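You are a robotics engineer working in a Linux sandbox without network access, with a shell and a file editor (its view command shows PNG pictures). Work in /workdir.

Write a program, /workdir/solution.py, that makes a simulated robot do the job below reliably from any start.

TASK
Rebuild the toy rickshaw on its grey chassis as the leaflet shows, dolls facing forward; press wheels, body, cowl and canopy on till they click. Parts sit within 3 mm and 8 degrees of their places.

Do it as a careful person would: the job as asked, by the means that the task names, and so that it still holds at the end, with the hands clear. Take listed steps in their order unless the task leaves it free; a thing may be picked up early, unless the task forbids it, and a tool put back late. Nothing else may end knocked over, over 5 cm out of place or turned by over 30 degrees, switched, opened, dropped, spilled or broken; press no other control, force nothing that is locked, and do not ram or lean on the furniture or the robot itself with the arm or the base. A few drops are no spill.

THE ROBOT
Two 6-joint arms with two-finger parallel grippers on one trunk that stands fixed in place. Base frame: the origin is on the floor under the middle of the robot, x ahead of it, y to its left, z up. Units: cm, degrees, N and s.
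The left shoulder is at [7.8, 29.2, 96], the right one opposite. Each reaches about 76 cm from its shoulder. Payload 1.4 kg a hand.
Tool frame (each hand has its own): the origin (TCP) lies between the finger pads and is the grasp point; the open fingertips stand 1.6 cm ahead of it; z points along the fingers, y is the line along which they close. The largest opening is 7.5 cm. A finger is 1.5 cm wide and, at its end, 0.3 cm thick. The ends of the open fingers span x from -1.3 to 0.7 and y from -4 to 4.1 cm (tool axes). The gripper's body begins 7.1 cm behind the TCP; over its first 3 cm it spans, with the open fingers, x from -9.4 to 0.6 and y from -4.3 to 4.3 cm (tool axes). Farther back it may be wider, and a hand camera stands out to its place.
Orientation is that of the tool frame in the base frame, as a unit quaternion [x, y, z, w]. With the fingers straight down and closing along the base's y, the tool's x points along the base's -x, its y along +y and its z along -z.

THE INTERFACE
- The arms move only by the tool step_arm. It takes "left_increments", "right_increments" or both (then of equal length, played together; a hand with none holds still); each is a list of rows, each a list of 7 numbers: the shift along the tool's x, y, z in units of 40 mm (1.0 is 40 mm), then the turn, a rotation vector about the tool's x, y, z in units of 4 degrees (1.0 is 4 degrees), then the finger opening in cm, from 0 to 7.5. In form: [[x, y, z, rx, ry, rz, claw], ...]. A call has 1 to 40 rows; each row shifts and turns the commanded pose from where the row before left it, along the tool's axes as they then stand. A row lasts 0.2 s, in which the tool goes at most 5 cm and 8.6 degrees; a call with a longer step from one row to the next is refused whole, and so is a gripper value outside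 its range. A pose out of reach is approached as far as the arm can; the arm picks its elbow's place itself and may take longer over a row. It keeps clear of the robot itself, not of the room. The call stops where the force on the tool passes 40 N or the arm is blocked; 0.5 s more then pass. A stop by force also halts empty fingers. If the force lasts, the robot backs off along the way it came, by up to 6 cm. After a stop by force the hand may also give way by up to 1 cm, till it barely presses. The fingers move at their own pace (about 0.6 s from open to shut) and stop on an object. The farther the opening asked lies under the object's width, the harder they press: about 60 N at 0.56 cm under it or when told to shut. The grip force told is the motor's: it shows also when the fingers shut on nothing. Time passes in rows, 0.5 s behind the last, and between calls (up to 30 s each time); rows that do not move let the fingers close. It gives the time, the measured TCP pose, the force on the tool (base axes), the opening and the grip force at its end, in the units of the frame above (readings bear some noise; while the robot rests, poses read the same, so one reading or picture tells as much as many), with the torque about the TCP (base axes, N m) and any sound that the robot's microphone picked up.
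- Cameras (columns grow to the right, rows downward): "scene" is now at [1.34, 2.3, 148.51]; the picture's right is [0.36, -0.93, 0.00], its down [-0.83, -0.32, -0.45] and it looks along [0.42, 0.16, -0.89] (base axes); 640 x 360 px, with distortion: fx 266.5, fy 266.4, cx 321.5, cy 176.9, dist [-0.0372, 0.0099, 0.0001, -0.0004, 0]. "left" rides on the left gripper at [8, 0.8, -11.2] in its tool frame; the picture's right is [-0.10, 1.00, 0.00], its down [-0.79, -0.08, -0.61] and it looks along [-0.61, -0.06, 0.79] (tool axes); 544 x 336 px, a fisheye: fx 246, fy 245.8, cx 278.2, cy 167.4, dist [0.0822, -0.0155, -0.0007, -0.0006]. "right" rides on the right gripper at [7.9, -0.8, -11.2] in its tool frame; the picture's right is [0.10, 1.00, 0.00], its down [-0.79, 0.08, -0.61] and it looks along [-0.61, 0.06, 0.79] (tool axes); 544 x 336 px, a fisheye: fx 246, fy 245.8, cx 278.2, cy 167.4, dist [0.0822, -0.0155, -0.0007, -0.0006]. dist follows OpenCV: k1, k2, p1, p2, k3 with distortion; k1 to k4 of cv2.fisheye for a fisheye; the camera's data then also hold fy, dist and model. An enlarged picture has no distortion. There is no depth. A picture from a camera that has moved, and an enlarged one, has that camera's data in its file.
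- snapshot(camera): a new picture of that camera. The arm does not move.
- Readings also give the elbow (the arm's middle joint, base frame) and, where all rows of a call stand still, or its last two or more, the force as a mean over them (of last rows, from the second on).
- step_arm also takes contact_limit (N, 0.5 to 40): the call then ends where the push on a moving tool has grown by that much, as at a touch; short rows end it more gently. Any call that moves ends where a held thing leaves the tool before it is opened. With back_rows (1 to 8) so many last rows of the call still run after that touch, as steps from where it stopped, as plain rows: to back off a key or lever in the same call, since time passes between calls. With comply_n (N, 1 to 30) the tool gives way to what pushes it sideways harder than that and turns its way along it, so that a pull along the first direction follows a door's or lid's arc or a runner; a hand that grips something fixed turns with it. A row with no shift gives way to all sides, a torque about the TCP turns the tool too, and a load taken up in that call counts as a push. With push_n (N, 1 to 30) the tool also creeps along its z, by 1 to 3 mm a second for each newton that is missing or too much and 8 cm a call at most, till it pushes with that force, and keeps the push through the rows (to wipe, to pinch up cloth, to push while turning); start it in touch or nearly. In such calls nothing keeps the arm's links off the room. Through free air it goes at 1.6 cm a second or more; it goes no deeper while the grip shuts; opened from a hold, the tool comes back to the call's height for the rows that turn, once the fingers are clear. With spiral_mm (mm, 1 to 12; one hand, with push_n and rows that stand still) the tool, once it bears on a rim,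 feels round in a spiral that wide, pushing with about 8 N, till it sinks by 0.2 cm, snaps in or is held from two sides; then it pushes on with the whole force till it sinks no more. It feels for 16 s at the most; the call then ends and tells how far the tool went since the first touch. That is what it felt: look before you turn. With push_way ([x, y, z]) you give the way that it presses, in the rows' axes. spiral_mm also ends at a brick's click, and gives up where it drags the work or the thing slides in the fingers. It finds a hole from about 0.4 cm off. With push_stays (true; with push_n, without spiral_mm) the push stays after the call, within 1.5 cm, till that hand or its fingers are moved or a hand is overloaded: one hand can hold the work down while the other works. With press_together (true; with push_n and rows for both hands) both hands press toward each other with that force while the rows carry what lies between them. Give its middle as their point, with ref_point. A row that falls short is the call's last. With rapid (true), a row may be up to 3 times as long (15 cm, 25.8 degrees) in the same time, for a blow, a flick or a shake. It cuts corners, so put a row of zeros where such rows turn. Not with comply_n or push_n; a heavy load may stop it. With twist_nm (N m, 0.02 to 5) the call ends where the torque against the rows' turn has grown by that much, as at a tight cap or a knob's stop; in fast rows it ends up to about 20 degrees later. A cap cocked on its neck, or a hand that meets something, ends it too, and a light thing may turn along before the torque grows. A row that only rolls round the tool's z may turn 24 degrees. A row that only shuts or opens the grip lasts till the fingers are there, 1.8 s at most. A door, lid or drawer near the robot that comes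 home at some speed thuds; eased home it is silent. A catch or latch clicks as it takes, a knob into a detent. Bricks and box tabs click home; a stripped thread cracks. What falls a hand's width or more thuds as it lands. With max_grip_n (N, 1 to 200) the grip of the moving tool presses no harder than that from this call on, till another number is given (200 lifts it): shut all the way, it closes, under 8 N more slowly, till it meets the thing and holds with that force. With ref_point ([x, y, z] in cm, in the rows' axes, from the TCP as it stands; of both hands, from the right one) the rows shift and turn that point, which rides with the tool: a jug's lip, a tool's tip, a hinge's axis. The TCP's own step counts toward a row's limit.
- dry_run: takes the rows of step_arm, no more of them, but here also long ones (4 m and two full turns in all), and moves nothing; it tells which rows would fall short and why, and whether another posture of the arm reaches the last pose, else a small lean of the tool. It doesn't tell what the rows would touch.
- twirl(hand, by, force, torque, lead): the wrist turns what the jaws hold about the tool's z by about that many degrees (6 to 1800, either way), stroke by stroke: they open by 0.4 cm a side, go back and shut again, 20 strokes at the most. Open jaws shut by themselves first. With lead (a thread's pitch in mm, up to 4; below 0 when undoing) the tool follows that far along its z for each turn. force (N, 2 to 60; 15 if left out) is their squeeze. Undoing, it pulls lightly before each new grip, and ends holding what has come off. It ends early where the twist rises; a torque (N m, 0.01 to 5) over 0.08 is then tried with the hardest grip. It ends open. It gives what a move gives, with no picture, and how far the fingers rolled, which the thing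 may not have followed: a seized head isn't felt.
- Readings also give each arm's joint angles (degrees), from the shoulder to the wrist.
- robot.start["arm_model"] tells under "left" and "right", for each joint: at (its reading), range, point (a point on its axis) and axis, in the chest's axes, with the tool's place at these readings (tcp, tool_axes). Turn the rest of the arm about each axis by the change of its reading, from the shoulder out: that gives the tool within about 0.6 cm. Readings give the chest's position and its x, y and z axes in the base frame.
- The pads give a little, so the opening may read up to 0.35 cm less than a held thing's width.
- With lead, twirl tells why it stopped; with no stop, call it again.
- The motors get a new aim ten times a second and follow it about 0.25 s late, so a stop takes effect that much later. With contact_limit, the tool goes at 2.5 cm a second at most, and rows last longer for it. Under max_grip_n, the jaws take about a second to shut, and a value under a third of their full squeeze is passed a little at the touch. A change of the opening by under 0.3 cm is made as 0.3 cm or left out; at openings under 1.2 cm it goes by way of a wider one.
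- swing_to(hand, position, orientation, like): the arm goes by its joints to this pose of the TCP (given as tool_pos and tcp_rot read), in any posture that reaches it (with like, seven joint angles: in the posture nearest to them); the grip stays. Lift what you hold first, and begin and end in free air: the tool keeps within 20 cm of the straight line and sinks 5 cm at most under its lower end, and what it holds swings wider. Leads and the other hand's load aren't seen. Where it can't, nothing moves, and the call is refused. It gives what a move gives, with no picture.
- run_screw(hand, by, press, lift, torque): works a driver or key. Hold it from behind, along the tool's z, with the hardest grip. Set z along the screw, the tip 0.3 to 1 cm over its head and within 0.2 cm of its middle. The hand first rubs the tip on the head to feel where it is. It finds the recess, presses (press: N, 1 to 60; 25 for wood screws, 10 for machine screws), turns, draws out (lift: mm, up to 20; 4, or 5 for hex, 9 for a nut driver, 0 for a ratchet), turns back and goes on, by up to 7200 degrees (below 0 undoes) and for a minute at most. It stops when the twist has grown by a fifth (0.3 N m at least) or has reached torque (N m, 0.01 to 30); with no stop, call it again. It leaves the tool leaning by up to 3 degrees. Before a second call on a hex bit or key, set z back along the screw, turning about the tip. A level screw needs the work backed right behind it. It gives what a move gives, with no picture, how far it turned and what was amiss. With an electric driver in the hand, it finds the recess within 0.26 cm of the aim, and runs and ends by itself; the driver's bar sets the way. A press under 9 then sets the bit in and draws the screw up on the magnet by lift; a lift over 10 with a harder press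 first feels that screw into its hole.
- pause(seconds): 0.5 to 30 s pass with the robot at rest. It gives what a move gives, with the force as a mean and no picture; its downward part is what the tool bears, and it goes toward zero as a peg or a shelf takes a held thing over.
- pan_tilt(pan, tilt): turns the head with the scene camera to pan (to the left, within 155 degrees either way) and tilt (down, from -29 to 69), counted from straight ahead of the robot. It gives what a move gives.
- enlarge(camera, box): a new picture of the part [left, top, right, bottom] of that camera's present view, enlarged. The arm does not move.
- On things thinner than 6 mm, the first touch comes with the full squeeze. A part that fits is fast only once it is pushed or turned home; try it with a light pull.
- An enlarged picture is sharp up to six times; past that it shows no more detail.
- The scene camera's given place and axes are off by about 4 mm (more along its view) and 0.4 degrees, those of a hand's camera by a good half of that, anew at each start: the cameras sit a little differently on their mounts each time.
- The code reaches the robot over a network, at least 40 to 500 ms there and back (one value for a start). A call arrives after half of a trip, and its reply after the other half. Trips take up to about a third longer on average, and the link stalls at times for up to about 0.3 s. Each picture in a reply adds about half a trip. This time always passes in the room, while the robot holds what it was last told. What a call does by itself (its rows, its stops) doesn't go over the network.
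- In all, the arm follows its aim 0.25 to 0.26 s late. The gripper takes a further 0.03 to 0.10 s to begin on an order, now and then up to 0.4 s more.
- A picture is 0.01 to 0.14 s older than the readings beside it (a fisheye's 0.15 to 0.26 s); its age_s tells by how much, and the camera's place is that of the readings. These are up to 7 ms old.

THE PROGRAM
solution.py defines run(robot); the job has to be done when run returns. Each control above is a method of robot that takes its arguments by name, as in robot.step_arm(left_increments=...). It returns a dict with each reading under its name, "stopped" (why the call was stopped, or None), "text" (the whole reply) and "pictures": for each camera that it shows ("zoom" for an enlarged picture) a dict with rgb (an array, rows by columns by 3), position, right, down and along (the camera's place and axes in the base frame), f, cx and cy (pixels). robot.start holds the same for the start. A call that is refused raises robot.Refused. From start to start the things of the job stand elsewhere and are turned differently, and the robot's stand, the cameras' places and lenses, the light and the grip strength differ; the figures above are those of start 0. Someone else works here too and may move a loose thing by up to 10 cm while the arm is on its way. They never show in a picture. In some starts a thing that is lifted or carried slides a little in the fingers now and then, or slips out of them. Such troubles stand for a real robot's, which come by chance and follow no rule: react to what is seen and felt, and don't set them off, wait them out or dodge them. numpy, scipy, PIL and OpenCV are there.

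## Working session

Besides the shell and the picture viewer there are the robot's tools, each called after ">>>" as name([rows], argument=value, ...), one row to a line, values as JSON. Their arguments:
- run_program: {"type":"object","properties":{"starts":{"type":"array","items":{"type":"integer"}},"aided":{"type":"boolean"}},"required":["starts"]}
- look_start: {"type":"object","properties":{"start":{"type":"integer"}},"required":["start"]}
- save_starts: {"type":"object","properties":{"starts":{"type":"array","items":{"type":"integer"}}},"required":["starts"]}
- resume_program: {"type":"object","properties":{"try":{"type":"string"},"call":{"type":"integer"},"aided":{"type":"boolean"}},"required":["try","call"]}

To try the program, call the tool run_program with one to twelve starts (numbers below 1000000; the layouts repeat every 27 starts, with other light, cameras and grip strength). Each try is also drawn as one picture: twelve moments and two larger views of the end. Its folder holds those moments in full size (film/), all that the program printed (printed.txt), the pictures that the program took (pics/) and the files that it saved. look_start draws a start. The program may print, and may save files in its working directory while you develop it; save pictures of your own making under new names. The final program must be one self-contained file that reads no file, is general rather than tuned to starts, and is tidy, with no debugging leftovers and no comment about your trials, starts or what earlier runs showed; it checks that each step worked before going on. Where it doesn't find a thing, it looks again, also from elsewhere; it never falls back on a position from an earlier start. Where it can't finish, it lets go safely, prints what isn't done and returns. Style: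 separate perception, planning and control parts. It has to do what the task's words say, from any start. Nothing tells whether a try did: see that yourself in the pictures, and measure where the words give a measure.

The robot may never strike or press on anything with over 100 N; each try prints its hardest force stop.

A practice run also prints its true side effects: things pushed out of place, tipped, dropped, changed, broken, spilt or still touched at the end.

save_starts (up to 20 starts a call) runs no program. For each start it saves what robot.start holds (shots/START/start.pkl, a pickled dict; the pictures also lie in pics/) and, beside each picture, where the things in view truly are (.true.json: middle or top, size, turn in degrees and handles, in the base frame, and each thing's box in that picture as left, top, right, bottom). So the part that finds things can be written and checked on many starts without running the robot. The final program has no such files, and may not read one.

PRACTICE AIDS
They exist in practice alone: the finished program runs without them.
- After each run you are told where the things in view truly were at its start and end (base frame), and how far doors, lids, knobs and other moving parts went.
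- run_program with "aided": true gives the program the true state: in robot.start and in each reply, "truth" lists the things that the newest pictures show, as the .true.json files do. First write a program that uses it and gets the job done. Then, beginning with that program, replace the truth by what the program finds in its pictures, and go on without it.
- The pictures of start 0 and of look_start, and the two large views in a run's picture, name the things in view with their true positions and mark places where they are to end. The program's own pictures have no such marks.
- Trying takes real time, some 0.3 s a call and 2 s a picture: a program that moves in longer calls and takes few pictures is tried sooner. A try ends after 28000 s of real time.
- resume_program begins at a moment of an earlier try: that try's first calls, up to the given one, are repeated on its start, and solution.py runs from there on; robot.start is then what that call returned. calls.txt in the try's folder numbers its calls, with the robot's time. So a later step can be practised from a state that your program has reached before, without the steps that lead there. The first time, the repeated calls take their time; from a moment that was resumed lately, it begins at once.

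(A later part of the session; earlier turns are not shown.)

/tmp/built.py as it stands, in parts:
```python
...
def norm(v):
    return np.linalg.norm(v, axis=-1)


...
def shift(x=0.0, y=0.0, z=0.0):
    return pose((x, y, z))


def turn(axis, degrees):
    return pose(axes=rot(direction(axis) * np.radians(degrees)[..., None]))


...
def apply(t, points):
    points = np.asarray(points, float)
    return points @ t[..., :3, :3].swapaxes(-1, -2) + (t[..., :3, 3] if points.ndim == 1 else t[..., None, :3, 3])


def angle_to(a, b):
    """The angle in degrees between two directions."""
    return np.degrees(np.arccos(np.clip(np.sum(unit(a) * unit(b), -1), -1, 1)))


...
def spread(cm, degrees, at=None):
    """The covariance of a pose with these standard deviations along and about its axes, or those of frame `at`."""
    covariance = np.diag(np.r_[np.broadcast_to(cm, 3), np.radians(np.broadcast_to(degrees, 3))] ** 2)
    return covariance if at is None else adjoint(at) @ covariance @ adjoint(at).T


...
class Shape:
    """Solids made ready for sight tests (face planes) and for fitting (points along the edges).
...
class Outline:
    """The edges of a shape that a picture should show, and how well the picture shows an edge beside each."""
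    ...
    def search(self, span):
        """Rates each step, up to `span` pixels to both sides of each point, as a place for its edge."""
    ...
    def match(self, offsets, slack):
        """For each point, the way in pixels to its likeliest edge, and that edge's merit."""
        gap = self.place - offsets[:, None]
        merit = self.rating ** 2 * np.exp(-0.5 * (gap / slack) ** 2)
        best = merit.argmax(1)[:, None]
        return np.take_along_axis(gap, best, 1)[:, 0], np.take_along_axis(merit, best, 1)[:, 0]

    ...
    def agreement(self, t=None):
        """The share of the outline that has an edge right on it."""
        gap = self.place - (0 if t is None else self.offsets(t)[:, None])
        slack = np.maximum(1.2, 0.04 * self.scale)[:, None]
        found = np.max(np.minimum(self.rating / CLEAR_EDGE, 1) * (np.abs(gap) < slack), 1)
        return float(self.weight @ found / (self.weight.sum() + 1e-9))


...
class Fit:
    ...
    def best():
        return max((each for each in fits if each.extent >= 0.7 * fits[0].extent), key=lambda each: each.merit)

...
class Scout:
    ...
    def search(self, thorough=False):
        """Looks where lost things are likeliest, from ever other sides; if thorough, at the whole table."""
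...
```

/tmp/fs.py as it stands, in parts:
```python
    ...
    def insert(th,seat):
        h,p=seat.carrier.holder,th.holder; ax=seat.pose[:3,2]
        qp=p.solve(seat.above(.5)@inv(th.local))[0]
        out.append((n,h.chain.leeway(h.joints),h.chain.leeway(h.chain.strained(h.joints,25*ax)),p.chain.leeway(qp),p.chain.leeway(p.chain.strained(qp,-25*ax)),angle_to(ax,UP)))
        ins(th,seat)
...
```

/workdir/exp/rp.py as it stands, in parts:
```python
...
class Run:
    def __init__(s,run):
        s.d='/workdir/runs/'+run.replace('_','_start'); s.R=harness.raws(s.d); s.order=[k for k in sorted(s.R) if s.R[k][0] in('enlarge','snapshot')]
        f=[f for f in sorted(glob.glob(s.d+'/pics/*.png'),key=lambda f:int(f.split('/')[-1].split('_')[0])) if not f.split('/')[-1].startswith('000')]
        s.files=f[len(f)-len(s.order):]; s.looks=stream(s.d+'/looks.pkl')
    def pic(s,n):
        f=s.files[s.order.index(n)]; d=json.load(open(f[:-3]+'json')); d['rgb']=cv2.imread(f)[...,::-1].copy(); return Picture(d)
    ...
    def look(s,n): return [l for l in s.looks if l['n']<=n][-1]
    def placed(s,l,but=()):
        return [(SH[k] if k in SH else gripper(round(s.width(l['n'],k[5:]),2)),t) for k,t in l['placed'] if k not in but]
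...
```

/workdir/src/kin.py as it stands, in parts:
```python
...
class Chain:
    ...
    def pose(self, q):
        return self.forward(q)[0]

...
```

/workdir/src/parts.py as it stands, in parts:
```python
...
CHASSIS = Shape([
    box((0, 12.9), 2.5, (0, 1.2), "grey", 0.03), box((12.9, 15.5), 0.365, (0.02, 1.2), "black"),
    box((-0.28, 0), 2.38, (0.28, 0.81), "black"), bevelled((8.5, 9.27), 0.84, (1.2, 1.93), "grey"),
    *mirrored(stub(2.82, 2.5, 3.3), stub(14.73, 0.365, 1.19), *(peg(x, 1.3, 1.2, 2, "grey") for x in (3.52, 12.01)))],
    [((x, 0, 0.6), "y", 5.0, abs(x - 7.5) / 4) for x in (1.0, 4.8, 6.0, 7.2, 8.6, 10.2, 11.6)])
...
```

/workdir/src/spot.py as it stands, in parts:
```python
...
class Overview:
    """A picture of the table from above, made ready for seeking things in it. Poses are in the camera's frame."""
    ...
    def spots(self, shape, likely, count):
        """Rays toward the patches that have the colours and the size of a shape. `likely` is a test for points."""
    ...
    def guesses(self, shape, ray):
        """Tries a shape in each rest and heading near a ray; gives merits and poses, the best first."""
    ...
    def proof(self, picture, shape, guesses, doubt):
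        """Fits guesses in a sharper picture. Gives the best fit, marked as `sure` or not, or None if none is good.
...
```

```bash
cd /workdir; cat src/vision.py
```

```text
import functools
import cv2
import numpy as np
from scipy.ndimage import gaussian_filter1d, grey_dilation, maximum_filter1d
from geo import *
from shapes import *


def tones(rgb):
    """Lightness and two colour differences, on a scale that shadows change little."""
    r, g, b = np.moveaxis(np.log(np.asarray(rgb, np.float32) + 40), -1, 0)
    return np.stack([(r + g + b) / 3, (r - g) * 0.9, (b - g) * 0.9], -1)


class Picture:
    """A camera picture with its lens; `pose` is the camera's place as the robot reads it."""

    def __init__(self, data):
        self.rgb = data["rgb"]
        self.pose = pose(data["position"], orthonormal(np.array([data["right"], data["down"], data["along"]]).T))
        self.focal = np.array([data["f"], data.get("fy", data["f"])])
        self.centre = np.array([data["cx"], data["cy"]])
        self.fisheye = np.asarray(data["dist"]) if data.get("model") == "fisheye" else None
        self.size = np.array(self.rgb.shape[1::-1])
        self.tones, self.blurs = tones(cv2.GaussianBlur(self.rgb.astype(np.float32), (0, 0), 0.6)), {}

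    def _bend(self, angle):
        return angle * (1 + sum(k * angle ** (2 * i + 2) for i, k in enumerate(self.fisheye)))

    def pixels(self, points):
        """Pixels of points given in the camera's frame."""
        if self.fisheye is None:
            return points[..., :2] / np.maximum(points[..., 2:], 1e-3) * self.focal + self.centre
        out = np.linalg.norm(points[..., :2], axis=-1, keepdims=True) + 1e-9
        angle = np.minimum(np.arctan2(out, points[..., 2:]), 1.7)
        return points[..., :2] / out * self._bend(angle) * self.focal + self.centre

    def rays(self, pixels):
        """Unit rays, in the camera's frame, through pixels."""
        flat = (np.asarray(pixels, float) - self.centre) / self.focal
        if self.fisheye is None:
            return unit(np.concatenate([flat, np.ones_like(flat[..., :1])], -1))
        bent = np.linalg.norm(flat, axis=-1, keepdims=True) + 1e-9
        angles = np.linspace(0, 1.6, 400)
        angle = np.interp(bent, self._bend(angles), angles)
        return np.concatenate([flat / bent * np.sin(angle), np.cos(angle)], -1)

    def blurred(self, pixels):
        level = int(round(2 * np.log2(max(pixels, 0.5))))
        if level not in self.blurs:
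            self.blurs[level] = cv2.GaussianBlur(self.tones, (0, 0), 2 ** (level / 2))
        return self.blurs[level]

    def inside(self, pixels, margin=2):
        return np.all((pixels > margin) & (pixels < self.size - 1 - margin), -1)

    def sample(self, pixels, image=None):
        pixels = pixels.astype(np.float32)
        return cv2.remap(self.tones if image is None else image, pixels[..., 0], pixels[..., 1], cv2.INTER_LINEAR,
                         borderMode=cv2.BORDER_REPLICATE)


def first_hits(placed, rays):
    """Depth and colour of what each ray from the camera meets; `placed` holds (shape, pose in the camera)."""
    depth, colour = np.full(len(rays), np.inf), np.tile(np.array(COLOURS["table"], float), (len(rays), 1))
    for shape, t in placed:
        hit, solid = shape.cast(inv(t)[:3, 3], rays @ t[:3, :3])
        nearer = hit < depth
        depth[nearer], colour[nearer] = hit[nearer], shape.colours[solid[nearer]]
    return depth, colour


CLEAR_EDGE = 0.45  # the rating from which an edge counts in full


class Outline:
    """The edges of a shape that a picture should show, and how well the picture shows an edge beside each."""

    def __init__(self, picture, shape, t, others=(), most=420):
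        point = apply(t, shape.point)
        ray = unit(point)
        local = ray @ t[:3, :3]
        facing_a, facing_b = -np.sum(shape.face_a * local, 1), -np.sum(shape.face_b * local, 1)
        rim = facing_a * facing_b < 0
        index = np.flatnonzero(rim | (shape.sharp & (facing_a > 0) & (facing_b > 0)))
        across = np.cross(shape.tangent[index], local[index])
        weight = np.linalg.norm(across, axis=1) * shape.length[index] * shape.trust[index]
        across = unit(across)
        across *= np.where(np.sum(across * (shape.face_a + shape.face_b)[index], 1) < 0, -1, 1)[:, None]
        normal = across @ t[:3, :3].T
        point = point[index] + normal * shape.radius[index, None]
        keep = np.flatnonzero(picture.inside(picture.pixels(point), 4) & (point[:, 2] > 1) & (weight > 0.01))
        if len(keep) > 2 * most:
            weight *= len(keep) / (2 * most)
            keep = keep[np.linspace(0, len(keep) - 1, 2 * most).astype(int)]
        index, point, normal, weight = index[keep], point[keep], normal[keep], weight[keep]
        distance = np.linalg.norm(point, axis=1)
        rays = unit(np.vstack([point + 0.045 * normal, point - 0.045 * normal]))
        depth, colour = first_hits([(shape, t), *others], rays)
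        depth = depth.reshape(2, -1) - distance
        contrast = -np.diff(tones(colour).reshape(2, -1, 3), axis=0)[0]
        distinct = np.linalg.norm(contrast, axis=1) > 0.25
        rim = rim[index]
        seen = (depth[0] > np.where(rim, -0.03, -0.25)) & (depth[1] > -0.45) & (depth[1] < 0.45)
        seen &= distinct | ~rim | (depth[0] > 0.15)
        glancing = rim & shape.sharp[index] & (np.maximum(facing_a, facing_b)[index] < 0.25)
        weight *= np.where(distinct, 1.0, 0.3) * np.where(glancing, 0.4, 1.0)
        self.index, self.weight, self.distinct, self.rim = index[seen], weight[seen], distinct[seen], rim[seen]
        self.point, self.normal, self.contrast = point[seen], normal[seen], contrast[seen]
        self.local_point, self.local_normal = apply(inv(t), self.point), self.normal @ t[:3, :3]
        levers = np.cross(self.local_point, self.local_normal) * [1, 1, shape.alike > 0]
        self.slopes = np.hstack([self.local_normal, levers])
        self.picture = picture
        self.pixel = picture.pixels(self.point)
        tangent = unit(picture.pixels(self.point + 0.01 * np.cross(self.normal, unit(self.point))) - self.pixel)
        outward = (picture.pixels(self.point + 0.01 * self.normal) - self.pixel) / 0.01
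        outward -= tangent * np.sum(outward * tangent, 1, keepdims=True)
        self.scale = np.linalg.norm(outward, axis=1)
        self.tangent, self.outward = tangent, unit(outward)

    def __len__(self):
        return len(self.index)

    def doubt(self, covariance):
        """By how many cm the outline may be off if the pose has this covariance."""
        return np.sqrt(np.average(np.sum(self.slopes @ covariance * self.slopes, 1), weights=self.weight))

    def search(self, span):
        """Rates each step, up to `span` pixels to both sides of each point, as a place for its edge."""
        self.span = span = int(np.ceil(span)) + 3
        steps = np.arange(-span, span + 1)
        line = self.pixel[:, None] + steps[:, None] * self.outward[:, None]
        width = np.clip(0.07 * np.median(self.scale), 1.0, 3.0)
        strips = [self.picture.sample(line + s * width * self.tangent[:, None]) for s in (-1, 0, 1)]
        slope = gaussian_filter1d(sum(strips) / 3, 0.9, axis=1, order=1, mode="nearest")
        plain = np.linalg.norm(slope, axis=2)
        signed = np.einsum("nsc,nc->ns", slope, unit(self.contrast))
        doubt = np.interp(np.linalg.norm(self.contrast, axis=1), [0.25, 0.5, 0.9], [1.0, 0.7, 0.25])
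        strength = np.maximum(signed, doubt[:, None] * plain)
        askew = np.linalg.norm(strips[2] - strips[0], axis=2) / (2 * width)
        clear = np.maximum(strength - 0.8 * askew - 0.004, 0)
        full = 0.012 + 0.03 * np.sum(self.contrast ** 2, 1, keepdims=True)
        peak = strength >= maximum_filter1d(strength, 3, axis=1)
        self.rating = np.where(peak & self.picture.inside(line, 1), clear / (clear + full), 0)
        self.rating[:, [0, -1]] = 0
        bend = np.minimum(np.roll(strength, 1, 1) + np.roll(strength, -1, 1) - 2 * strength, -1e-9)
        self.place = steps + np.clip((np.roll(strength, 1, 1) - np.roll(strength, -1, 1)) / (2 * bend), -0.5, 0.5)
        return self

    def offsets(self, t):
        """How many pixels outward each edge point lies if the shape stands at `t`."""
        moved = apply(t, self.local_point)
        return np.sum((self.picture.pixels(moved) - self.pixel) * self.outward, 1)

    def match(self, offsets, slack):
        """For each point, the way in pixels to its likeliest edge, and that edge's merit."""
        gap = self.place - offsets[:, None]
        merit = self.rating ** 2 * np.exp(-0.5 * (gap / slack) ** 2)
        best = merit.argmax(1)[:, None]
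        return np.take_along_axis(gap, best, 1)[:, 0], np.take_along_axis(merit, best, 1)[:, 0]

    def likeness(self, poses, slack):
        """For each pose, how well the colours `slack` cm within and beyond the outline differ as they should."""
        chosen = np.flatnonzero(self.distinct)
        chosen = chosen[::1 + len(chosen) // 70]
        points = self.local_point[chosen] + np.multiply.outer((slack, -slack), self.local_normal[chosen])
        pixels = self.picture.pixels(apply(poses.astype(np.float32), points.reshape(-1, 3).astype(np.float32)))
        image = self.picture.blurred(0.4 * slack * np.median(self.scale))
        beyond, within = np.split(self.picture.sample(pixels, image), 2, 1)
        contrast, weight = self.contrast[chosen], self.weight[chosen]
        found = np.einsum("mnc,nc->mn", beyond - within, unit(contrast).astype(np.float32))
        return found / (np.abs(found) + 0.3 * norm(contrast)) @ weight / (weight.sum() + 1e-9)

    def agreement(self, t=None):
        """The share of the outline that has an edge right on it."""
        gap = self.place - (0 if t is None else self.offsets(t)[:, None])
        slack = np.maximum(1.2, 0.04 * self.scale)[:, None]
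        found = np.max(np.minimum(self.rating / CLEAR_EDGE, 1) * (np.abs(gap) < slack), 1)
        return float(self.weight @ found / (self.weight.sum() + 1e-9))


SCATTER = np.vstack([np.zeros(6), np.random.default_rng(0).normal(size=(1999, 6))])


def scan(outline, shape, guess, covariance, count):
    """Tries ever nearer poses about a guess; gives the one whose colours look most like the picture, and how like."""
    middle = pose(shape.middle)
    root = np.linalg.cholesky(adjoint(inv(middle)) @ covariance @ adjoint(inv(middle)).T + 1e-10 * np.eye(6))
    best = np.zeros((1, 6))
    for slack, width, share in ((0.3, 1.4, 1), (0.2, 0.45, 3), (0.12, 0.15, 5)):
        tries = np.resize(best, (count // share, 6)) + width * SCATTER[:count // share]
        twists = tries @ root.T
        poses = guess @ middle @ pose(twists[:, :3], rot(twists[:, 3:])) @ inv(middle)
        merit = outline.likeness(poses, slack) - 0.004 * np.sum(tries ** 2, 1)
        best = tries[np.argsort(-merit)[:6]]
    return poses[merit.argmax()], merit.max()


def alignments(outline, covariance):
    """A few small and unlike twists of a shape that bring much of its outline onto edges of the picture."""
    doubt, scale = outline.doubt(covariance), np.median(outline.scale)
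    root = np.linalg.cholesky(covariance + 1e-10 * np.eye(6)) * min(1, 0.3 / doubt)
    outline.search(np.clip(3.2 * doubt, 0.15, 1) * scale)
    slopes = (outline.slopes * outline.scale[:, None] @ root).astype(np.float32)
    weight, steps = outline.weight / outline.weight.sum(), outline.rating.shape[1]
    best = np.zeros((1, 6))
    for slack, width, count, kept in ((0.09, 1.3, 2000, 8), (0.06, 0.35, 1000, 8), (0.04, 0.12, 660, 3)):
        reach = max(1, slack * scale)
        bell = -0.5 * (np.arange(-int(2.5 * reach), int(2.5 * reach) + 1) / reach) ** 2
        found = np.exp(grey_dilation(np.log(np.minimum(outline.rating / CLEAR_EDGE, 1) + 1e-9), structure=bell[None]))
        found[:, [0, -1]] = 0
        tries = np.resize(best, (count, 6)) + width * SCATTER[:count]
        offsets = tries.astype(np.float32) @ slopes.T
        places = np.clip((offsets + outline.span + 0.5).astype(np.int32), 0, steps - 1) + steps * np.arange(len(found))
        merit = found.ravel()[places] @ weight - 0.004 * np.sum(tries ** 2, 1)
        order, chosen = np.argsort(-merit)[:300], []
        while len(order) and len(chosen) < kept:
            chosen.append(order[0])
            order = order[(offsets[order] - offsets[order[0]]) ** 2 @ weight > (0.07 * scale) ** 2]
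        best = tries[chosen]
    return best[merit[chosen] > merit.max() - 0.08] @ root.T


class Fit:
    """The pose near `start` that suits both a shape's edges in a picture and a guess with its covariance."""

    def __init__(self, picture, shape, guess, covariance, others, start, slack):
        self.picture, self.shape, self.guess, self.others = picture, shape, guess, others
        self.pose, self.information, self.stiffness = start, np.zeros((6, 6)), np.linalg.inv(covariance)
        for slack in np.geomspace(slack, 0.042, 2 + (slack > 0.13)):
            self._settle(slack)

    def _settle(self, slack):
        outline = Outline(self.picture, self.shape, self.pose, self.others)
        self.extent, self.agreement = outline.weight.sum(), 0.0
        if len(outline) < 6:
            return
        scale = np.median(outline.scale)
        outline.search(max(3.0, 2.5 * slack * scale))
        slopes = np.column_stack([outline.slopes, outline.rim]) * outline.scale[:, None]
        swelling = 0.0
        for narrowing in (1.0, 0.8, 0.6, 0.5, 0.4):
            reach = max(0.9, narrowing * slack * scale)
            gap, merit = outline.match(outline.offsets(self.pose) + swelling * slopes[:, 6], reach)
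            weight = merit * outline.weight / (0.3 + (0.012 * scale) ** 2 + 0.1 * reach ** 2)
            normal, pull = (slopes.T * weight) @ slopes, slopes.T @ (weight * gap)
            firmness = 1 / (0.012 ** 2 + (0.3 / scale) ** 2)
            normal[6, 6] += firmness
            pull[6] -= firmness * swelling
            self.information = normal[:6, :6] - np.outer(normal[6, :6], normal[6, :6]) / normal[6, 6]
            normal[:6, :6] += self.stiffness
            pull[:6] -= self.stiffness @ self.twist
            step = np.linalg.solve(normal, pull)
            self.pose, swelling = self.pose @ twist_pose(step[:6]), swelling + step[6]
        self.agreement = outline.agreement(self.pose)

    @property
    def twist(self):
        return pose_twist(inv(self.guess) @ self.pose)

    @property
    def surprise(self):
        """How many standard deviations the fit lies from the guess."""
        return float(np.sqrt(self.twist @ self.stiffness @ self.twist))

    @property
    def merit(self):
        return self.agreement - 0.004 * self.surprise ** 2


def best_fit(picture, shape, guess, covariance, others):
    """The best of the fits that begin at the guess, where the colours point, and where nearby edges do."""
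    fit = functools.partial(Fit, picture, shape, guess, covariance, others)
    outline = Outline(picture, shape, guess, others, 130)
    doubt = outline.doubt(covariance) if len(outline) > 5 else 0
    slack = np.clip(2 * doubt, 0.1, 0.22)
    fits = [fit(guess, slack)]

    def best():
        return max((each for each in fits if each.extent >= 0.7 * fits[0].extent), key=lambda each: each.merit)

    if fits[0].agreement < 0.9 and doubt > 0.1 and outline.distinct.sum() > 8:
        fits.append(fit(scan(outline, shape, guess, covariance, 2000 if doubt > 0.25 else 600)[0], slack))
    if best().agreement < 0.9 and doubt > 0.03:
        near = best().pose if doubt > 0.3 else guess
        outline = Outline(picture, shape, near, others, 130)
        if len(outline) > 5:
            fits += [fit(near @ twist_pose(twist), 0.1) for twist in alignments(outline, covariance)]
    return best()
```

```bash
cd /workdir; cat /tmp/t5.py; grep -n "looks" -B3 -A6 exp/harness.py | cut -c1-260 | head -60; sed -n '/^class Shape/,$p' src/shapes.py; sed -n 1,46p src/parts.py
```

```text
import sys,re,time; sys.path.insert(0,'/workdir/exp')
from rp import *
import spot as P
from multiprocessing import Pool
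name=sys.argv[1]; sh=SH[name]
def cases():
    for d in sorted(glob.glob('/workdir/runs/036_start*')):
        r=d.split('/')[-1].replace('start',''); k=0
        for line in open(d+'/log.txt'):
            m=re.match(r'\s+proof (\d+) '+name+r' (\w+)',line)
            if m:
                k+=1
                if 'TRUE' in line or m[2]!='no' or k%3==0: yield r,int(m[1]),'TRUE' in line,m[2]
def one(c):
    r,n,true,was=c; R=Run(r); l=R.look(n)
    ov=Overview(R.pic(l['n']),l['table'],R.placed(l,[name])); pic=R.pic(n); ray=pic.rays(pic.size/2)
    rays=ov.spots(sh,lambda p:p[:,0]>15,8)
    if not len(rays) or angle_to(rays,ray).min()>4: return c,None,None,0
    ray=rays[np.argmax(rays@ray)]; t0=time.time()
    g=ov.guesses(sh,ray); best=ov.proof(pic,sh,g,spread(.2,.3))
    im=overlay(pic,sh,best.pose if best else g[0][1],ov.known,125,f'{r}:{n} '+(f'{best.merit:.2f}{"S"*best.sure}' if best else 'no')) if true or best else None
    return c,(g[0][0],best and best.merit,best and best.sure),im,time.time()-t0
if __name__=='__main__':
    res=Pool(2).map(one,list(cases())); ims=[im for c,r,im,_ in res if im is not None]
    for tr in (True,False):
        s=[r for c,r,*_ in res if c[2]==tr and r]
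        print(tr,len(s),'acc',sum(bool(r[1]) for r in s),'sure',sum(bool(r[2]) for r in s),'guess',np.round(np.percentile([r[0] for r in s] or [0],[10,50,90]),2),'nospot',sum(c[2]==tr and not r for c,r,*_ in res))
    print('time',np.mean([t for *_,t in res])); sheet(ims[:12],12,w=125)
125-    wrapm(C.Finder,'go_through',after=lambda s,r:say('   lost',*[t.name for t in s.rig.things if not t.found],'level',round(s.rig.level,2)) or keep(s))
126-    def keep(s):
127-        v=inv(s.hand.camera.pose)
128:        with open('looks.pkl','ab') as f: pickle.dump(dict(n=NOW['look'][0],truth=NOW['look'][1],camera=s.hand.camera.pose,table=v@s.rig.table.pose,placed=[(name_of(s.rig,t),v@t.pose) for t in s.rig.scenery]),f)
129-    wrapm(C.Finder,'enter',after=lambda s,r,th,*a:say('    FOUND',N(),th.name,th.middle,'z',th.pose[:3,2]))
130-    wrapm(C.Finder,'recognise',before=lambda s,th,*a:NOW.update(sought=th.name))
131-    wrapm(C.Overview,'traces',after=lambda s,r,sh,*a:say('    trace','tray' if sh is TRAY else 'leaflet',*[f'{m:.2f}' for m,_ in r]))
132-    import spot as P
133-    bf=P.best_fit
134-    def best_fit(*a): r=bf(*a); NOW['proofs'].append(r); return r
class Shape:
    """Solids made ready for sight tests (face planes) and for fitting (points along the edges).
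    `alike` tells in how many ways it can be turned about z with no change to be seen (0: in any way);
    `pinches` are (middle, axis, width, cost) of the places where two fingers can hold it;
    a pale thing is known by its thin `lines`, and by its `prints`: for some colours, the points that have it."""

    def __init__(self, solids, pinches=(), alike=1, round_=False, spacing=0.2, lines=None, prints=()):
        self.solids, self.pinches, self.alike, self.round = solids, pinches, alike, round_
        self.lines, self.prints = lines, prints
        self.hulls = [ConvexHull(solid.points) for solid in solids]
        planes, starts, rows = [], [], []
        for index, (solid, hull) in enumerate(zip(solids, self.hulls)):
            faces = hull.equations
            if solid.radius > 0.05:
                bevels = (faces[:, None] + faces[hull.neighbors]).reshape(-1, 4)
                faces = np.vstack([faces, bevels / norm(bevels[:, :3])[:, None]])
            faces = faces[np.unique(faces.round(4), axis=0, return_index=True)[1]]
            starts.append(sum(map(len, planes)))
            planes.append(faces - [0, 0, 0, solid.radius])
            if solid.trust > 0:
                rows += [(*row, index) for row in self._edge_points(hull, spacing)]
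        self.planes, self.starts = np.vstack(planes).astype(np.float32), np.array(starts)
        rows = np.array(rows).reshape(-1, 14)
        self.point, self.tangent, self.face_a, self.face_b = (rows[:, i:i + 3] for i in (0, 3, 6, 9))
        self.length, self.owner = rows[:, 12], rows[:, 13].astype(int)
        self.radius = np.array([s.radius for s in solids])[self.owner]
        self.trust = np.array([s.trust for s in solids])[self.owner]
        self.sharp = (np.sum(self.face_a * self.face_b, 1) < 0.65) & (self.radius < 0.04)
        self.colours = np.array([COLOURS[s.colour] for s in solids], float)
        self.unseen = np.array([s.colour == "clear" for s in solids])
        for out, along in ((self.face_a, self.face_b), (self.face_b, self.face_a)):
            beyond = self._heights(self.point + 0.06 * out - 0.03 * along)
            same = np.all(self.colours[:, None] == self.colours[self.owner], 2)
            self.sharp &= ~np.any((beyond < 0) & same, 0)
        corners = np.vstack([s.points + s.radius * way for s in solids for way in (*np.eye(3), *-np.eye(3))])
        self.corners = corners[ConvexHull(corners).vertices]
        self.low, self.high = corners.min(0), corners.max(0)
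        self.middle, self.reach = (self.low + self.high) / 2, norm(self.high - self.low) / 2

    @staticmethod
    def _edge_points(hull, spacing):
        for face, neighbours in enumerate(hull.neighbors):
            for corner, other in enumerate(neighbours):
                a, b = hull.equations[face, :3], hull.equations[other, :3]
                if other < face or a @ b > 0.9999:
                    continue
                start, end = hull.points[np.delete(hull.simplices[face], corner)]
                length = norm(end - start)
                count = max(1, int(round(length / spacing)))
                for s in (np.arange(count) + 0.5) / count:
                    yield (*(start + s * (end - start)), *((end - start) / length), *a, *b, length / count)

    def joined(self, placed):
        """This shape together with some others, each at its pose on it."""
        added = [solid.moved(t) for other, t in placed for solid in other.solids]
        return Shape([*self.solids, *added], self.pinches) if added else self

    def nearest_alike(self, t, other):
        """Of the poses in which the shape looks as it does in `t`, the one that is nearest to another."""
        poses = t @ turn("z", np.arange(0, 360, 360 / (self.alike or 360)))
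        return poses[angle_between(poses, other).argmin()]

    def turn_between(self, t, other):
        """By how many degrees two poses differ, but for turns that change little to be seen."""
        return angle_to(t[:3, 2], other[:3, 2]) if self.round else angle_between(self.nearest_alike(t, other), other)

    def cast(self, origin, rays):
        """Distance along each unit ray to the first solid that it meets (inf if none), and that solid."""
        depth, solid = np.full(len(rays), np.inf), np.zeros(len(rays), int)
        to_middle = self.middle - origin
        along = rays @ to_middle
        near = np.flatnonzero(to_middle @ to_middle - along ** 2 < self.reach ** 2)
        if len(near):
            height = (self.planes[:, :3] @ origin + self.planes[:, 3]).astype(np.float32)[:, None]
            slope = self.planes[:, :3] @ rays[near].T.astype(np.float32)
            slope[slope == 0] = 1e-9
            crossing = -height / slope
            enter = np.maximum.reduceat(np.where(slope < 0, crossing, 0), self.starts)
            leave = np.minimum.reduceat(np.where(slope > 0, crossing, np.inf), self.starts)
            enter[(enter >= leave) | (enter <= 0) | self.unseen[:, None]] = np.inf
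            solid[near] = enter.argmin(0)
            depth[near] = enter.min(0)
        return depth, solid

    def _heights(self, points):
        return np.maximum.reduceat(self.planes[:, :3] @ points.T.astype(np.float32) + self.planes[:, 3:], self.starts)

    def gap(self, t, spheres, most=2.0):
        """For each set of spheres (x, y, z, radius), at least how far it is from the shape at pose `t`."""
        points, radii = (spheres[..., :3] - t[:3, 3]) @ t[:3, :3], spheres[..., 3]
        gaps = norm(np.maximum(np.abs(points - self.middle) - (self.high - self.middle), 0)) - radii
        near = gaps < most
        if near.any():
            exact = self._heights(points[near]).min(0) - radii[near]
            gaps[near] = np.where(gaps[near] > -radii[near], np.maximum(gaps[near], exact), exact)
        return np.minimum(gaps.min(-1), most)

    def skin(self):
        """Some points of the surface, as spheres."""
        points = np.vstack([self.point[::1 + len(self.point) // 110], self.corners[::1 + len(self.corners) // 40]])
        return np.column_stack([points, np.zeros(len(points))])

    def main_colours(self):
        """The colours that cover much of it, the chief one first."""
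        colours, kinds = np.unique(self.colours, axis=0, return_inverse=True)
        areas = np.bincount(kinds.ravel(), [hull.area for hull in self.hulls])
        chief = (areas > 0.2 * areas.max()) & (colours.min(1) < 150)
        return np.array([colours[n] for n in np.argsort(-areas) if chief[n]])

    def balance(self):
        """The centre of its weight."""
        return np.average([s.points.mean(0) for s in self.solids], 0, [hull.volume for hull in self.hulls])

    def steadiness(self, down):
        """By how many degrees it can be tipped, lying with this direction down, before it falls."""
        points = (self.corners - self.balance) @ frame_along(down, (0.1, 1, 0.2))
        height = points[:, 2].max()
        feet = points[points[:, 2] > height - 0.04, :2]
        if len(feet) < 3:
            return 0.0
        return np.degrees(np.arctan2(-ConvexHull(feet, qhull_options="QJ").equations[:, 2].max(), height))

    def rests(self):
        """The poses in which it can lie over the origin on the plane z = 0, each with its steadiness."""
        sides = [(1, 0, 0), (-1, 0, 0)] if self.round else ConvexHull(self.corners).equations[:, :3]
        rated, found = [(self.steadiness(down), down) for down in map(unit, [-UP, UP, *sides])], []
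        for steadiness, down in sorted(rated, key=lambda entry: -entry[0]):
            lying = self.round and down[2] == 0
            if (steadiness > 2.5 or lying) and all(angle_to(down, -t[2, :3]) > 12 for t, _ in found):
                t = pose(axes=frame_along(-down, (0, 1, 0) if abs(down[1]) < 0.8 else UP).T)
                rest = shift(*-apply(t, self.middle)[:2], (self.corners @ down).max()) @ t
                found.append((rest, max(steadiness, 8 * lying)))
        return found
import functools
from shapes import *


def peg(x, y, low, top, colour):
    return lathe([(0.29, low), (0.29, top - 0.15), (0.18, top)], colour, (x, y, 0), sides=12)


def stub(x, inner, outer):
    return lathe([(0.25, inner), (0.25, outer - 0.12), (0.16, outer)], "steel", (x, 0, 0.7), "y", 12, 0.3)


def bevelled(x, y, z, colour, bevel=0.15):
    """A key that narrows at its top."""
    return Solid([*box(x, y, (z[0], z[1] - bevel), colour).points,
                  *box((x[0] + bevel, x[1] - bevel), y - bevel, z, colour).points], colour)


def arch(x, z, inner, outer, y, colour):
    angles = np.radians(np.linspace(25, 155, 7))
    return [slab([(x + r * np.cos(a), z + r * np.sin(a)) for a in pair for r in (inner, outer)], y, colour)
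            for pair in zip(angles, angles[1:])]


def dome(radius, low, colour, at, axis="z", rings=7, sides=20, trust=1.0):
    """The part of a ball that lies more than `low` beyond its middle."""
    angles = np.linspace(np.arcsin(low / radius), 1.53, rings)
    return lathe(zip(radius * np.cos(angles), radius * np.sin(angles)), colour, at, axis, sides, trust)


HEAD = (0, 0, 3.235)


def doll(colour):
    return Shape([lathe([(0.86, 0), (0.89, 0.3), (0.89, 1.8), (0.67, 2.3), (0.3, 2.55)], colour, sides=24),
                  dome(0.825, -0.8, "skin", HEAD, rings=12), dome(0.85, 0.41, "hair", HEAD, rings=5),
                  dome(0.845, -0.16, "hair", HEAD, "x").moved(turn("z", 180)),
                  *mirrored(dome(0.107, -0.09, "hair", (0.72, 0.28, 3.3), "x", 4, 6, 0.5))],
                 across(1.2, 1.78, 0), round_=True)


def across(height, width, cost):
    """Pinches from all sides of something round."""
    return [((0, 0, height), (np.cos(a), np.sin(a), 0), width, cost) for a in np.radians(range(0, 180, 30))]
```

```bash
cd /workdir; cat exp/rp.py | head -40; cat > /tmp/t6.py <<'EOF'
import sys,re,time; sys.path.insert(0,'/workdir/exp')
from rp import *
import spot as P
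from parts import *
from multiprocessing import Pool
sh=CHASSIS
STUDS=Shape([s for s in CHASSIS.solids if s.points[:,2].min()>1.1])
FLIP=shift(z=1.2)@turn('x',180)
def cases():
    for d in sorted(glob.glob('/workdir/runs/04[4-7]_start*')+glob.glob('/workdir/runs/03[67]_start*')):
        r=d.split('/')[-1].replace('start','')
        if not os.path.exists(d+'/looks.pkl'): continue
        for line in open(d+'/log.txt'):
            if 'mount_wheel_2' in line: break
            m=re.match(r'\s+proof (\d+) chassis (\w+)',line)
            if m and m[2]!='no': yield r,int(m[1])
def studs(pic,t,known):
    o=Outline(pic,STUDS,t,[(sh,t),*known])
    return (o.search(4).agreement(),o.weight.sum()) if len(o)>5 else (0,0)
def one(c):
  try:
    r,n=c; R=Run(r); l=R.look(n)
    ov=Overview(R.pic(l['n']),l['table'],R.placed(l,['chassis'])); pic=R.pic(n); ray=pic.rays(pic.size/2)
    rays=ov.spots(sh,lambda p:p[:,0]>15,8)
    if not len(rays) or angle_to(rays,ray).min()>6: return None
    ray=rays[np.argmax(rays@ray)]; fits=[]; bf=P.best_fit
    P.best_fit=lambda *a:fits.append(bf(*a)) or fits[-1]
    g=ov.guesses(sh,ray); best=ov.proof(pic,sh,g,spread(.2,.3)); P.best_fit=bf
    if not best: return None
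    up=lambda t:t[:3,2]@l['table'][:3,2]>0
    t=best.pose if up(best.pose) else best.pose@FLIP
    null=[studs(pic,t@shift(x),ov.known)[0] for x in(-1.7,-2.6)]
    return f'{r}:{n} up {up(best.pose):d} sure {best.sure:d} merit {best.merit:.2f} dist {norm(t[:3,3]):.0f} dip {angle_to(apply(t,sh.middle),-t[:3,2]):.0f} studs {np.round(studs(pic,t,ov.known),2)} null {np.round(null,2)}'
  except Exception as e: return f'{c} {e!r}'
if __name__=='__main__':
    for r in Pool(2).map(one,list(cases())):
        if r: print(r)
EOF
OMP_NUM_THREADS=1 timeout 560 python /tmp/t6.py
```

```text
"""dev: replay of recognitions from a survey run"""
import sys,glob,json,os; sys.path.insert(0,'/workdir/exp')
from sv import *
import harness
from spot import *
from job import PARTS
from parts import *
from fake import NAMES,true_pose
cv2.setNumThreads(1)
SH={**PARTS,'wheel':WHEEL,'tray':TRAY,'leaflet':LEAFLET,'block':BLOCK}
def stream(p):
    out=[]
    with open(p,'rb') as f:
        while True:
            try: out.append(pickle.load(f))
            except EOFError: return out
class Run:
    def __init__(s,run):
        s.d='/workdir/runs/'+run.replace('_','_start'); s.R=harness.raws(s.d); s.order=[k for k in sorted(s.R) if s.R[k][0] in('enlarge','snapshot')]
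        f=[f for f in sorted(glob.glob(s.d+'/pics/*.png'),key=lambda f:int(f.split('/')[-1].split('_')[0])) if not f.split('/')[-1].startswith('000')]
        s.files=f[len(f)-len(s.order):]; s.looks=stream(s.d+'/looks.pkl')
    def pic(s,n):
        f=s.files[s.order.index(n)]; d=json.load(open(f[:-3]+'json')); d['rgb']=cv2.imread(f)[...,::-1].copy(); return Picture(d)
    def width(s,n,side): return next((s.R[k][2][side+'_width'] for k in range(n,0,-1) if side+'_width' in s.R.get(k,(0,0,{}))[2]),7.5)
    def look(s,n): return [l for l in s.looks if l['n']<=n][-1]
    def placed(s,l,but=()):
        return [(SH[k] if k in SH else gripper(round(s.width(l['n'],k[5:]),2)),t) for k,t in l['placed'] if k not in but]
def overlay(pic,sh,t,others=(),w=440,text='',crop=None):
    o=Outline(pic,sh,t,others)
    if len(o)<6: o=Outline(pic,sh,t); text+=' hidden'
    if len(o)<6: return np.zeros((w,w,3),np.uint8)
    o.search(4); gap=o.place; slack=np.maximum(1.2,0.04*o.scale)[:,None]
    f=np.max(np.minimum(o.rating/CLEAR_EDGE,1)*(np.abs(gap)<slack),1)
    c=pic.pixels(apply(t,sh.middle)); r=crop or 1.25*sh.reach*np.median(o.scale); k=w/(2*r)
    M=np.array([[k,0,w/2-k*c[0]],[0,k,w/2-k*c[1]]]); im=cv2.warpAffine(pic.rgb,M,(w,w),flags=cv2.INTER_CUBIC)
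    for p,g in zip(o.pixel,f): cv2.circle(im,tuple(np.rint((M@[*p,1])*16).astype(int).tolist()),20,(int(255*(1-g)),int(255*g),0),-1,cv2.LINE_AA,4)
    cv2.putText(im,text,(3,16),0,.5,(0,0,255),1); return im
036_0:21 up 1 sure 0 merit 0.92 dist 44 dip 19 studs [0.77 3.82] null [0.01 0.  ]
036_0:57 up 1 sure 1 merit 0.93 dist 34 dip 53 studs [0.78 4.67] null [0.09 0.06]
036_11:5 up 1 sure 0 merit 0.94 dist 49 dip 25 studs [0.84 3.96] null [0. 0.]
036_11:30 up 1 sure 0 merit 0.93 dist 51 dip 30 studs [0.71 3.92] null [0.   0.01]
036_12:36 up 1 sure 0 merit 0.80 dist 54 dip 42 studs [0.7  4.88] null [0.   0.04]
036_12:46 up 1 sure 0 merit 0.86 dist 32 dip 45 studs [0.77 4.95] null [0.01 0.04]
036_12:69 up 1 sure 0 merit 0.91 dist 48 dip 28 studs [0.71 3.91] null [0.01 0.01]
036_14:59 up 0 sure 0 merit 0.91 dist 53 dip 27 studs [0.75 3.9 ] null [0.02 0.01]
036_16:5 up 0 sure 0 merit 0.92 dist 52 dip 27 studs [0.8 3.9] null [0.02 0.01]
036_16:33 up 1 sure 0 merit 0.79 dist 50 dip 33 studs [0.64 3.91] null [0.06 0.06]
036_16:101 up 1 sure 0 merit 0.94 dist 35 dip 40 studs [0.68 3.7 ] null [0.04 0.01]
036_16:122 up 0 sure 0 merit 0.84 dist 41 dip 30 studs [0.58 3.92] null [0.04 0.04]
036_6:24 up 1 sure 0 merit 0.88 dist 51 dip 32 studs [0.69 3.99] null [0.   0.01]
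036_6:75 up 1 sure 0 merit 0.92 dist 48 dip 15 studs [0.89 3.73] null [0.01 0.01]
036_6:104 up 1 sure 1 merit 0.93 dist 37 dip 53 studs [0.77 4.32] null [0.15 0.23]
036_6:128 up 0 sure 0 merit 0.86 dist 33 dip 26 studs [0.73 3.97] null [0.04 0.06]
037_0:21 up 1 sure 0 merit 0.92 dist 44 dip 20 studs [0.72 3.83] null [0.01 0.02]
037_0:44 up 1 sure 0 merit 0.90 dist 32 dip 24 studs [0.66 3.87] null [0.01 0.05]
037_1:24 up 1 sure 0 merit 0.88 dist 57 dip 31 studs [0.75 3.27] null [0.   0.03]
037_1:46 up 0 sure 0 merit 0.86 dist 40 dip 21 studs [0.46 4.02] null [0. 0.]
037_1:55 up 1 sure 1 merit 0.93 dist 44 dip 18 studs [0.84 3.85] null [0.01 0.  ]
037_2:57 up 1 sure 0 merit 0.90 dist 38 dip 53 studs [0.68 4.03] null [0.01 0.04]
037_2:79 up 1 sure 0 merit 0.89 dist 39 dip 40 studs [0.62 4.  ] null [0.   0.03]
037_3:5 up 1 sure 0 merit 0.96 dist 50 dip 22 studs [0.87 3.84] null [0.   0.01]
037_3:55 up 1 sure 1 merit 0.94 dist 34 dip 54 studs [0.81 4.9 ] null [0.04 0.05]
037_3:77 up 1 sure 1 merit 0.85 dist 44 dip 46 studs [0.67 3.96] null [0.01 0.04]
037_3:99 up 1 sure 0 merit 0.90 dist 49 dip 32 studs [0.74 2.7 ] null [0.   0.03]
037_3:104 up 1 sure 1 merit 0.88 dist 34 dip 54 studs [0.75 4.55] null [0.17 0.16]
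037_4:5 up 1 sure 0 merit 0.91 dist 50 dip 18 studs [0.71 3.84] null [0.04 0.  ]
037_4:41 up 1 sure 0 merit 0.94 dist 53 dip 35 studs [0.76 3.89] null [0. 0.]
037_4:51 up 1 sure 0 merit 0.94 dist 33 dip 24 studs [0.79 3.9 ] null [0.02 0.04]
037_4:57 up 1 sure 1 merit 0.95 dist 35 dip 54 studs [0.77 5.04] null [0.04 0.07]
037_6:25 up 1 sure 0 merit 0.88 dist 51 dip 32 studs [0.66 3.99] null [0.01 0.  ]
044_27:19 up 1 sure 0 merit 0.88 dist 41 dip 6 studs [0.62 3.71] null [0.01 0.02]
044_27:49 up 1 sure 0 merit 0.95 dist 29 dip 26 studs [0.79 4.  ] null [0.01 0.01]
044_27:67 up 1 sure 1 merit 0.95 dist 31 dip 24 studs [0.78 3.87] null [0.02 0.05]
044_28:25 up 0 sure 0 merit 0.75 dist 55 dip 31 studs [0.24 2.86] null [0.01 0.03]
044_28:35 up 0 sure 0 merit 0.88 dist 32 dip 26 studs [0.84 3.17] null [0.   0.05]
044_28:45 up 1 sure 0 merit 0.84 dist 41 dip 22 studs [0.58 4.03] null [0. 0.]
044_29:77 up 1 sure 0 merit 0.86 dist 38 dip 39 studs [0.68 3.9 ] null [0.02 0.03]
044_29:94 up 1 sure 0 merit 0.84 dist 39 dip 40 studs [0.66 4.02] null [0.   0.01]
044_30:37 up 1 sure 1 merit 0.93 dist 34 dip 53 studs [0.8  4.91] null [0.02 0.03]
044_31:5 up 1 sure 0 merit 0.89 dist 50 dip 18 studs [0.61 3.83] null [0.01 0.01]
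044_31:50 up 1 sure 1 merit 0.88 dist 33 dip 24 studs [0.72 3.86] null [0.01 0.03]
044_33:5 up 1 sure 0 merit 0.91 dist 51 dip 21 studs [0.86 3.88] null [0.   0.02]
044_33:67 up 1 sure 1 merit 0.94 dist 37 dip 54 studs [0.77 4.5 ] null [0.06 0.14]
045_12:23 up 1 sure 0 merit 0.81 dist 54 dip 42 studs [0.69 4.84] null [0.   0.02]
045_12:33 up 1 sure 0 merit 0.92 dist 39 dip 43 studs [0.67 3.88] null [0.01 0.02]
045_13:60 up 1 sure 0 merit 0.86 dist 54 dip 28 studs [0.82 3.92] null [0.01 0.01]
045_14:60 up 0 sure 0 merit 0.92 dist 52 dip 26 studs [0.77 3.89] null [0.02 0.  ]
045_14:64 up 1 sure 0 merit 0.90 dist 28 dip 26 studs [0.78 3.95] null [0.03 0.07]
045_14:82 up 1 sure 1 merit 0.83 dist 62 dip 64 studs [0.69 3.19] null [0.04 0.09]
045_15:5 up 1 sure 0 merit 0.92 dist 46 dip 17 studs [0.94 3.78] null [0. 0.]
045_16:5 up 1 sure 0 merit 0.92 dist 52 dip 26 studs [0.81 3.89] null [0.01 0.01]
045_16:30 up 1 sure 0 merit 0.78 dist 50 dip 34 studs [0.65 3.86] null [0.06 0.04]
045_16:55 up 1 sure 0 merit 0.91 dist 33 dip 24 studs [0.8  3.87] null [0.01 0.04]
045_16:63 up 1 sure 1 merit 0.84 dist 42 dip 55 studs [0.75 5.5 ] null [0.01 0.03]
045_16:92 up 1 sure 0 merit 0.86 dist 42 dip 29 studs [0.76 3.93] null [0.04 0.06]
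045_57:40 up 1 sure 1 merit 0.91 dist 48 dip 39 studs [0.75 4.16] null [0.02 0.05]
045_57:88 up 1 sure 1 merit 0.91 dist 34 dip 54 studs [0.8 4.9] null [0.03 0.05]
046_54:5 up 1 sure 0 merit 0.92 dist 50 dip 21 studs [0.68 3.84] null [0.01 0.02]
046_55:24 up 1 sure 0 merit 0.86 dist 57 dip 31 studs [0.67 3.94] null [0.   0.04]
046_55:35 up 1 sure 0 merit 0.87 dist 33 dip 26 studs [0.69 3.88] null [0.   0.08]
046_55:68 up 1 sure 1 merit 0.92 dist 34 dip 40 studs [0.64 3.88] null [0.02 0.  ]
046_56:60 up 1 sure 0 merit 0.89 dist 38 dip 53 studs [0.68 4.03] null [0.03 0.03]
046_56:73 up 1 sure 1 merit 0.85 dist 39 dip 40 studs [0.62 4.02] null [0.   0.05]
046_56:83 up 1 sure 0 merit 0.90 dist 52 dip 33 studs [0.82 3.17] null [0.   0.03]
046_57:39 up 1 sure 1 merit 0.91 dist 48 dip 38 studs [0.8  4.22] null [0.02 0.06]
046_57:79 up 1 sure 1 merit 0.91 dist 36 dip 54 studs [0.75 4.76] null [0.06 0.07]
046_57:97 up 1 sure 0 merit 0.83 dist 45 dip 46 studs [0.7  3.82] null [0.   0.06]
046_58:5 up 1 sure 0 merit 0.92 dist 50 dip 18 studs [0.75 3.84] null [0.02 0.01]
046_58:48 up 1 sure 0 merit 0.94 dist 33 dip 23 studs [0.82 3.9 ] null [0.03 0.07]
046_58:53 up 1 sure 1 merit 0.95 dist 37 dip 54 studs [0.79 4.54] null [0.06 0.1 ]
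046_58:71 up 1 sure 0 merit 0.93 dist 45 dip 43 studs [0.6  3.84] null [0.02 0.02]
046_59:26 up 1 sure 0 merit 0.93 dist 50 dip 26 studs [0.81 3.92] null [0.01 0.01]
046_59:57 up 1 sure 1 merit 0.93 dist 34 dip 53 studs [0.79 4.79] null [0.01 0.03]
046_60:54 up 1 sure 0 merit 0.89 dist 53 dip 36 studs [0.68 3.91] null [0. 0.]
046_60:62 up 1 sure 0 merit 0.93 dist 38 dip 54 studs [0.78 4.64] null [0.07 0.15]
046_61:55 up 1 sure 0 merit 0.93 dist 49 dip 26 studs [0.67 3.89] null [0. 0.]
046_61:60 up 1 sure 0 merit 0.88 dist 27 dip 25 studs [0.83 3.89] null [0.02 0.02]
046_61:64 up 1 sure 0 merit 0.94 dist 31 dip 24 studs [0.72 3.87] null [0.03 0.06]
046_61:72 up 1 sure 1 merit 0.90 dist 46 dip 7 studs [0.86 3.  ] null [0.02 0.  ]
046_62:5 up 1 sure 0 merit 0.82 dist 47 dip 15 studs [0.73 3.78] null [0.01 0.  ]
046_62:54 up 1 sure 0 merit 0.89 dist 36 dip 40 studs [0.57 3.69] null [0.02 0.  ]
046_62:90 up 1 sure 0 merit 0.81 dist 43 dip 32 studs [0.74 3.87] null [0.01 0.04]
046_63:48 up 1 sure 0 merit 0.92 dist 34 dip 40 studs [0.71 3.69] null [0.01 0.01]
046_63:51 up 1 sure 0 merit 0.93 dist 42 dip 53 studs [0.76 4.59] null [0.14 0.15]
046_64:5 up 1 sure 0 merit 0.89 dist 48 dip 27 studs [0.88 3.92] null [0.02 0.05]
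046_64:32 up 1 sure 0 merit 0.91 dist 58 dip 36 studs [0.73 3.9 ] null [0.03 0.02]
046_65:5 up 1 sure 0 merit 0.89 dist 48 dip 25 studs [0.7  3.96] null [0.01 0.02]
046_65:28 up 1 sure 1 merit 0.93 dist 51 dip 29 studs [0.8  3.91] null [0.02 0.01]
046_65:38 up 1 sure 0 merit 0.85 dist 50 dip 65 studs [0.68 5.52] null [0.03 0.04]
046_65:71 up 0 sure 0 merit 0.76 dist 43 dip 17 studs [0.49 3.79] null [0.   0.01]
047_59:24 up 1 sure 0 merit 0.94 dist 50 dip 27 studs [0.77 3.89] null [0.01 0.02]
047_59:45 up 1 sure 0 merit 0.90 dist 46 dip 33 studs [0.69 3.95] null [0.01 0.02]
047_59:58 up 1 sure 1 merit 0.94 dist 34 dip 53 studs [0.81 4.79] null [0.05 0.02]
047_61:55 up 1 sure 0 merit 0.92 dist 49 dip 26 studs [0.69 3.89] null [0. 0.]
047_61:60 up 1 sure 1 merit 0.89 dist 28 dip 25 studs [0.83 3.88] null [0.01 0.04]
047_61:73 up 1 sure 0 merit 0.94 dist 31 dip 24 studs [0.8  3.87] null [0.05 0.07]
047_64:5 up 1 sure 0 merit 0.88 dist 48 dip 27 studs [0.87 3.92] null [0.   0.07]
047_64:53 up 1 sure 0 merit 0.90 dist 42 dip 31 studs [0.81 3.95] null [0.   0.05]
047_64:79 up 1 sure 1 merit 0.92 dist 36 dip 40 studs [0.72 3.69] null [0.01 0.03]
047_65:5 up 1 sure 0 merit 0.88 dist 49 dip 25 studs [0.67 3.96] null [0.01 0.02]
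047_65:30 up 1 sure 0 merit 0.93 dist 51 dip 28 studs [0.85 3.9 ] null [0.01 0.02]
047_65:40 up 1 sure 0 merit 0.91 dist 29 dip 24 studs [0.71 3.99] null [0.04 0.02]
047_65:46 up 1 sure 0 merit 0.84 dist 50 dip 64 studs [0.71 5.25] null [0.01 0.02]
047_65:103 up 1 sure 0 merit 0.87 dist 43 dip 27 studs [0.75 3.61] null [0.03 0.04]
047_65:128 up 1 sure 1 merit 0.88 dist 29 dip 54 studs [0.73 4.85] null [0.07 0.09]
047_66:5 up 1 sure 0 merit 0.92 dist 52 dip 23 studs [0.89 3.86] null [0.01 0.01]
047_66:41 up 1 sure 0 merit 0.94 dist 53 dip 27 studs [0.86 3.93] null [0.02 0.04]
047_66:55 up 1 sure 1 merit 0.95 dist 35 dip 53 studs [0.77 4.77] null [0.05 0.02]
047_66:131 up 1 sure 1 merit 0.91 dist 47 dip 21 studs [0.77 3.92] null [0. 0.]
047_67:60 up 1 sure 1 merit 0.94 dist 37 dip 55 studs [0.78 4.62] null [0.06 0.1 ]
047_67:89 up 0 sure 0 merit 0.91 dist 47 dip 26 studs [0.61 4.06] null [0.01 0.  ]
```

```bash
cd /workdir; sed -n '/def absorb/,/^    def [a-z_]*(/p' src/belief.py; grep -n "FIT_NOISE =" src/*.py; python exp/pc.py 048_69 7 215 600-900/3 ; grep -c . runs/048_start69/calls.txt
```

```text
    def absorb(self, camera, thing, fit):
        sight = inv(fit.pose)[:3, 3]
        depth = np.r_[unit(sight), 0, 0, 0] * 0.02 * max(norm(sight) - 24, 0)
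        self._correct(camera, thing, np.eye(4), fit.pose, FIT_NOISE + np.outer(depth, depth), fit.information)


FIT_NOISE = spread(0.012, 0.2)


class Frame:
    """A pose that is fixed to a parent (None: the room) and known only within some spread."""

    def __init__(self, belief, parent, local, cm, degrees):
src/belief.py:59:FIT_NOISE = spread(0.012, 0.2)
78 694 694
1198
```

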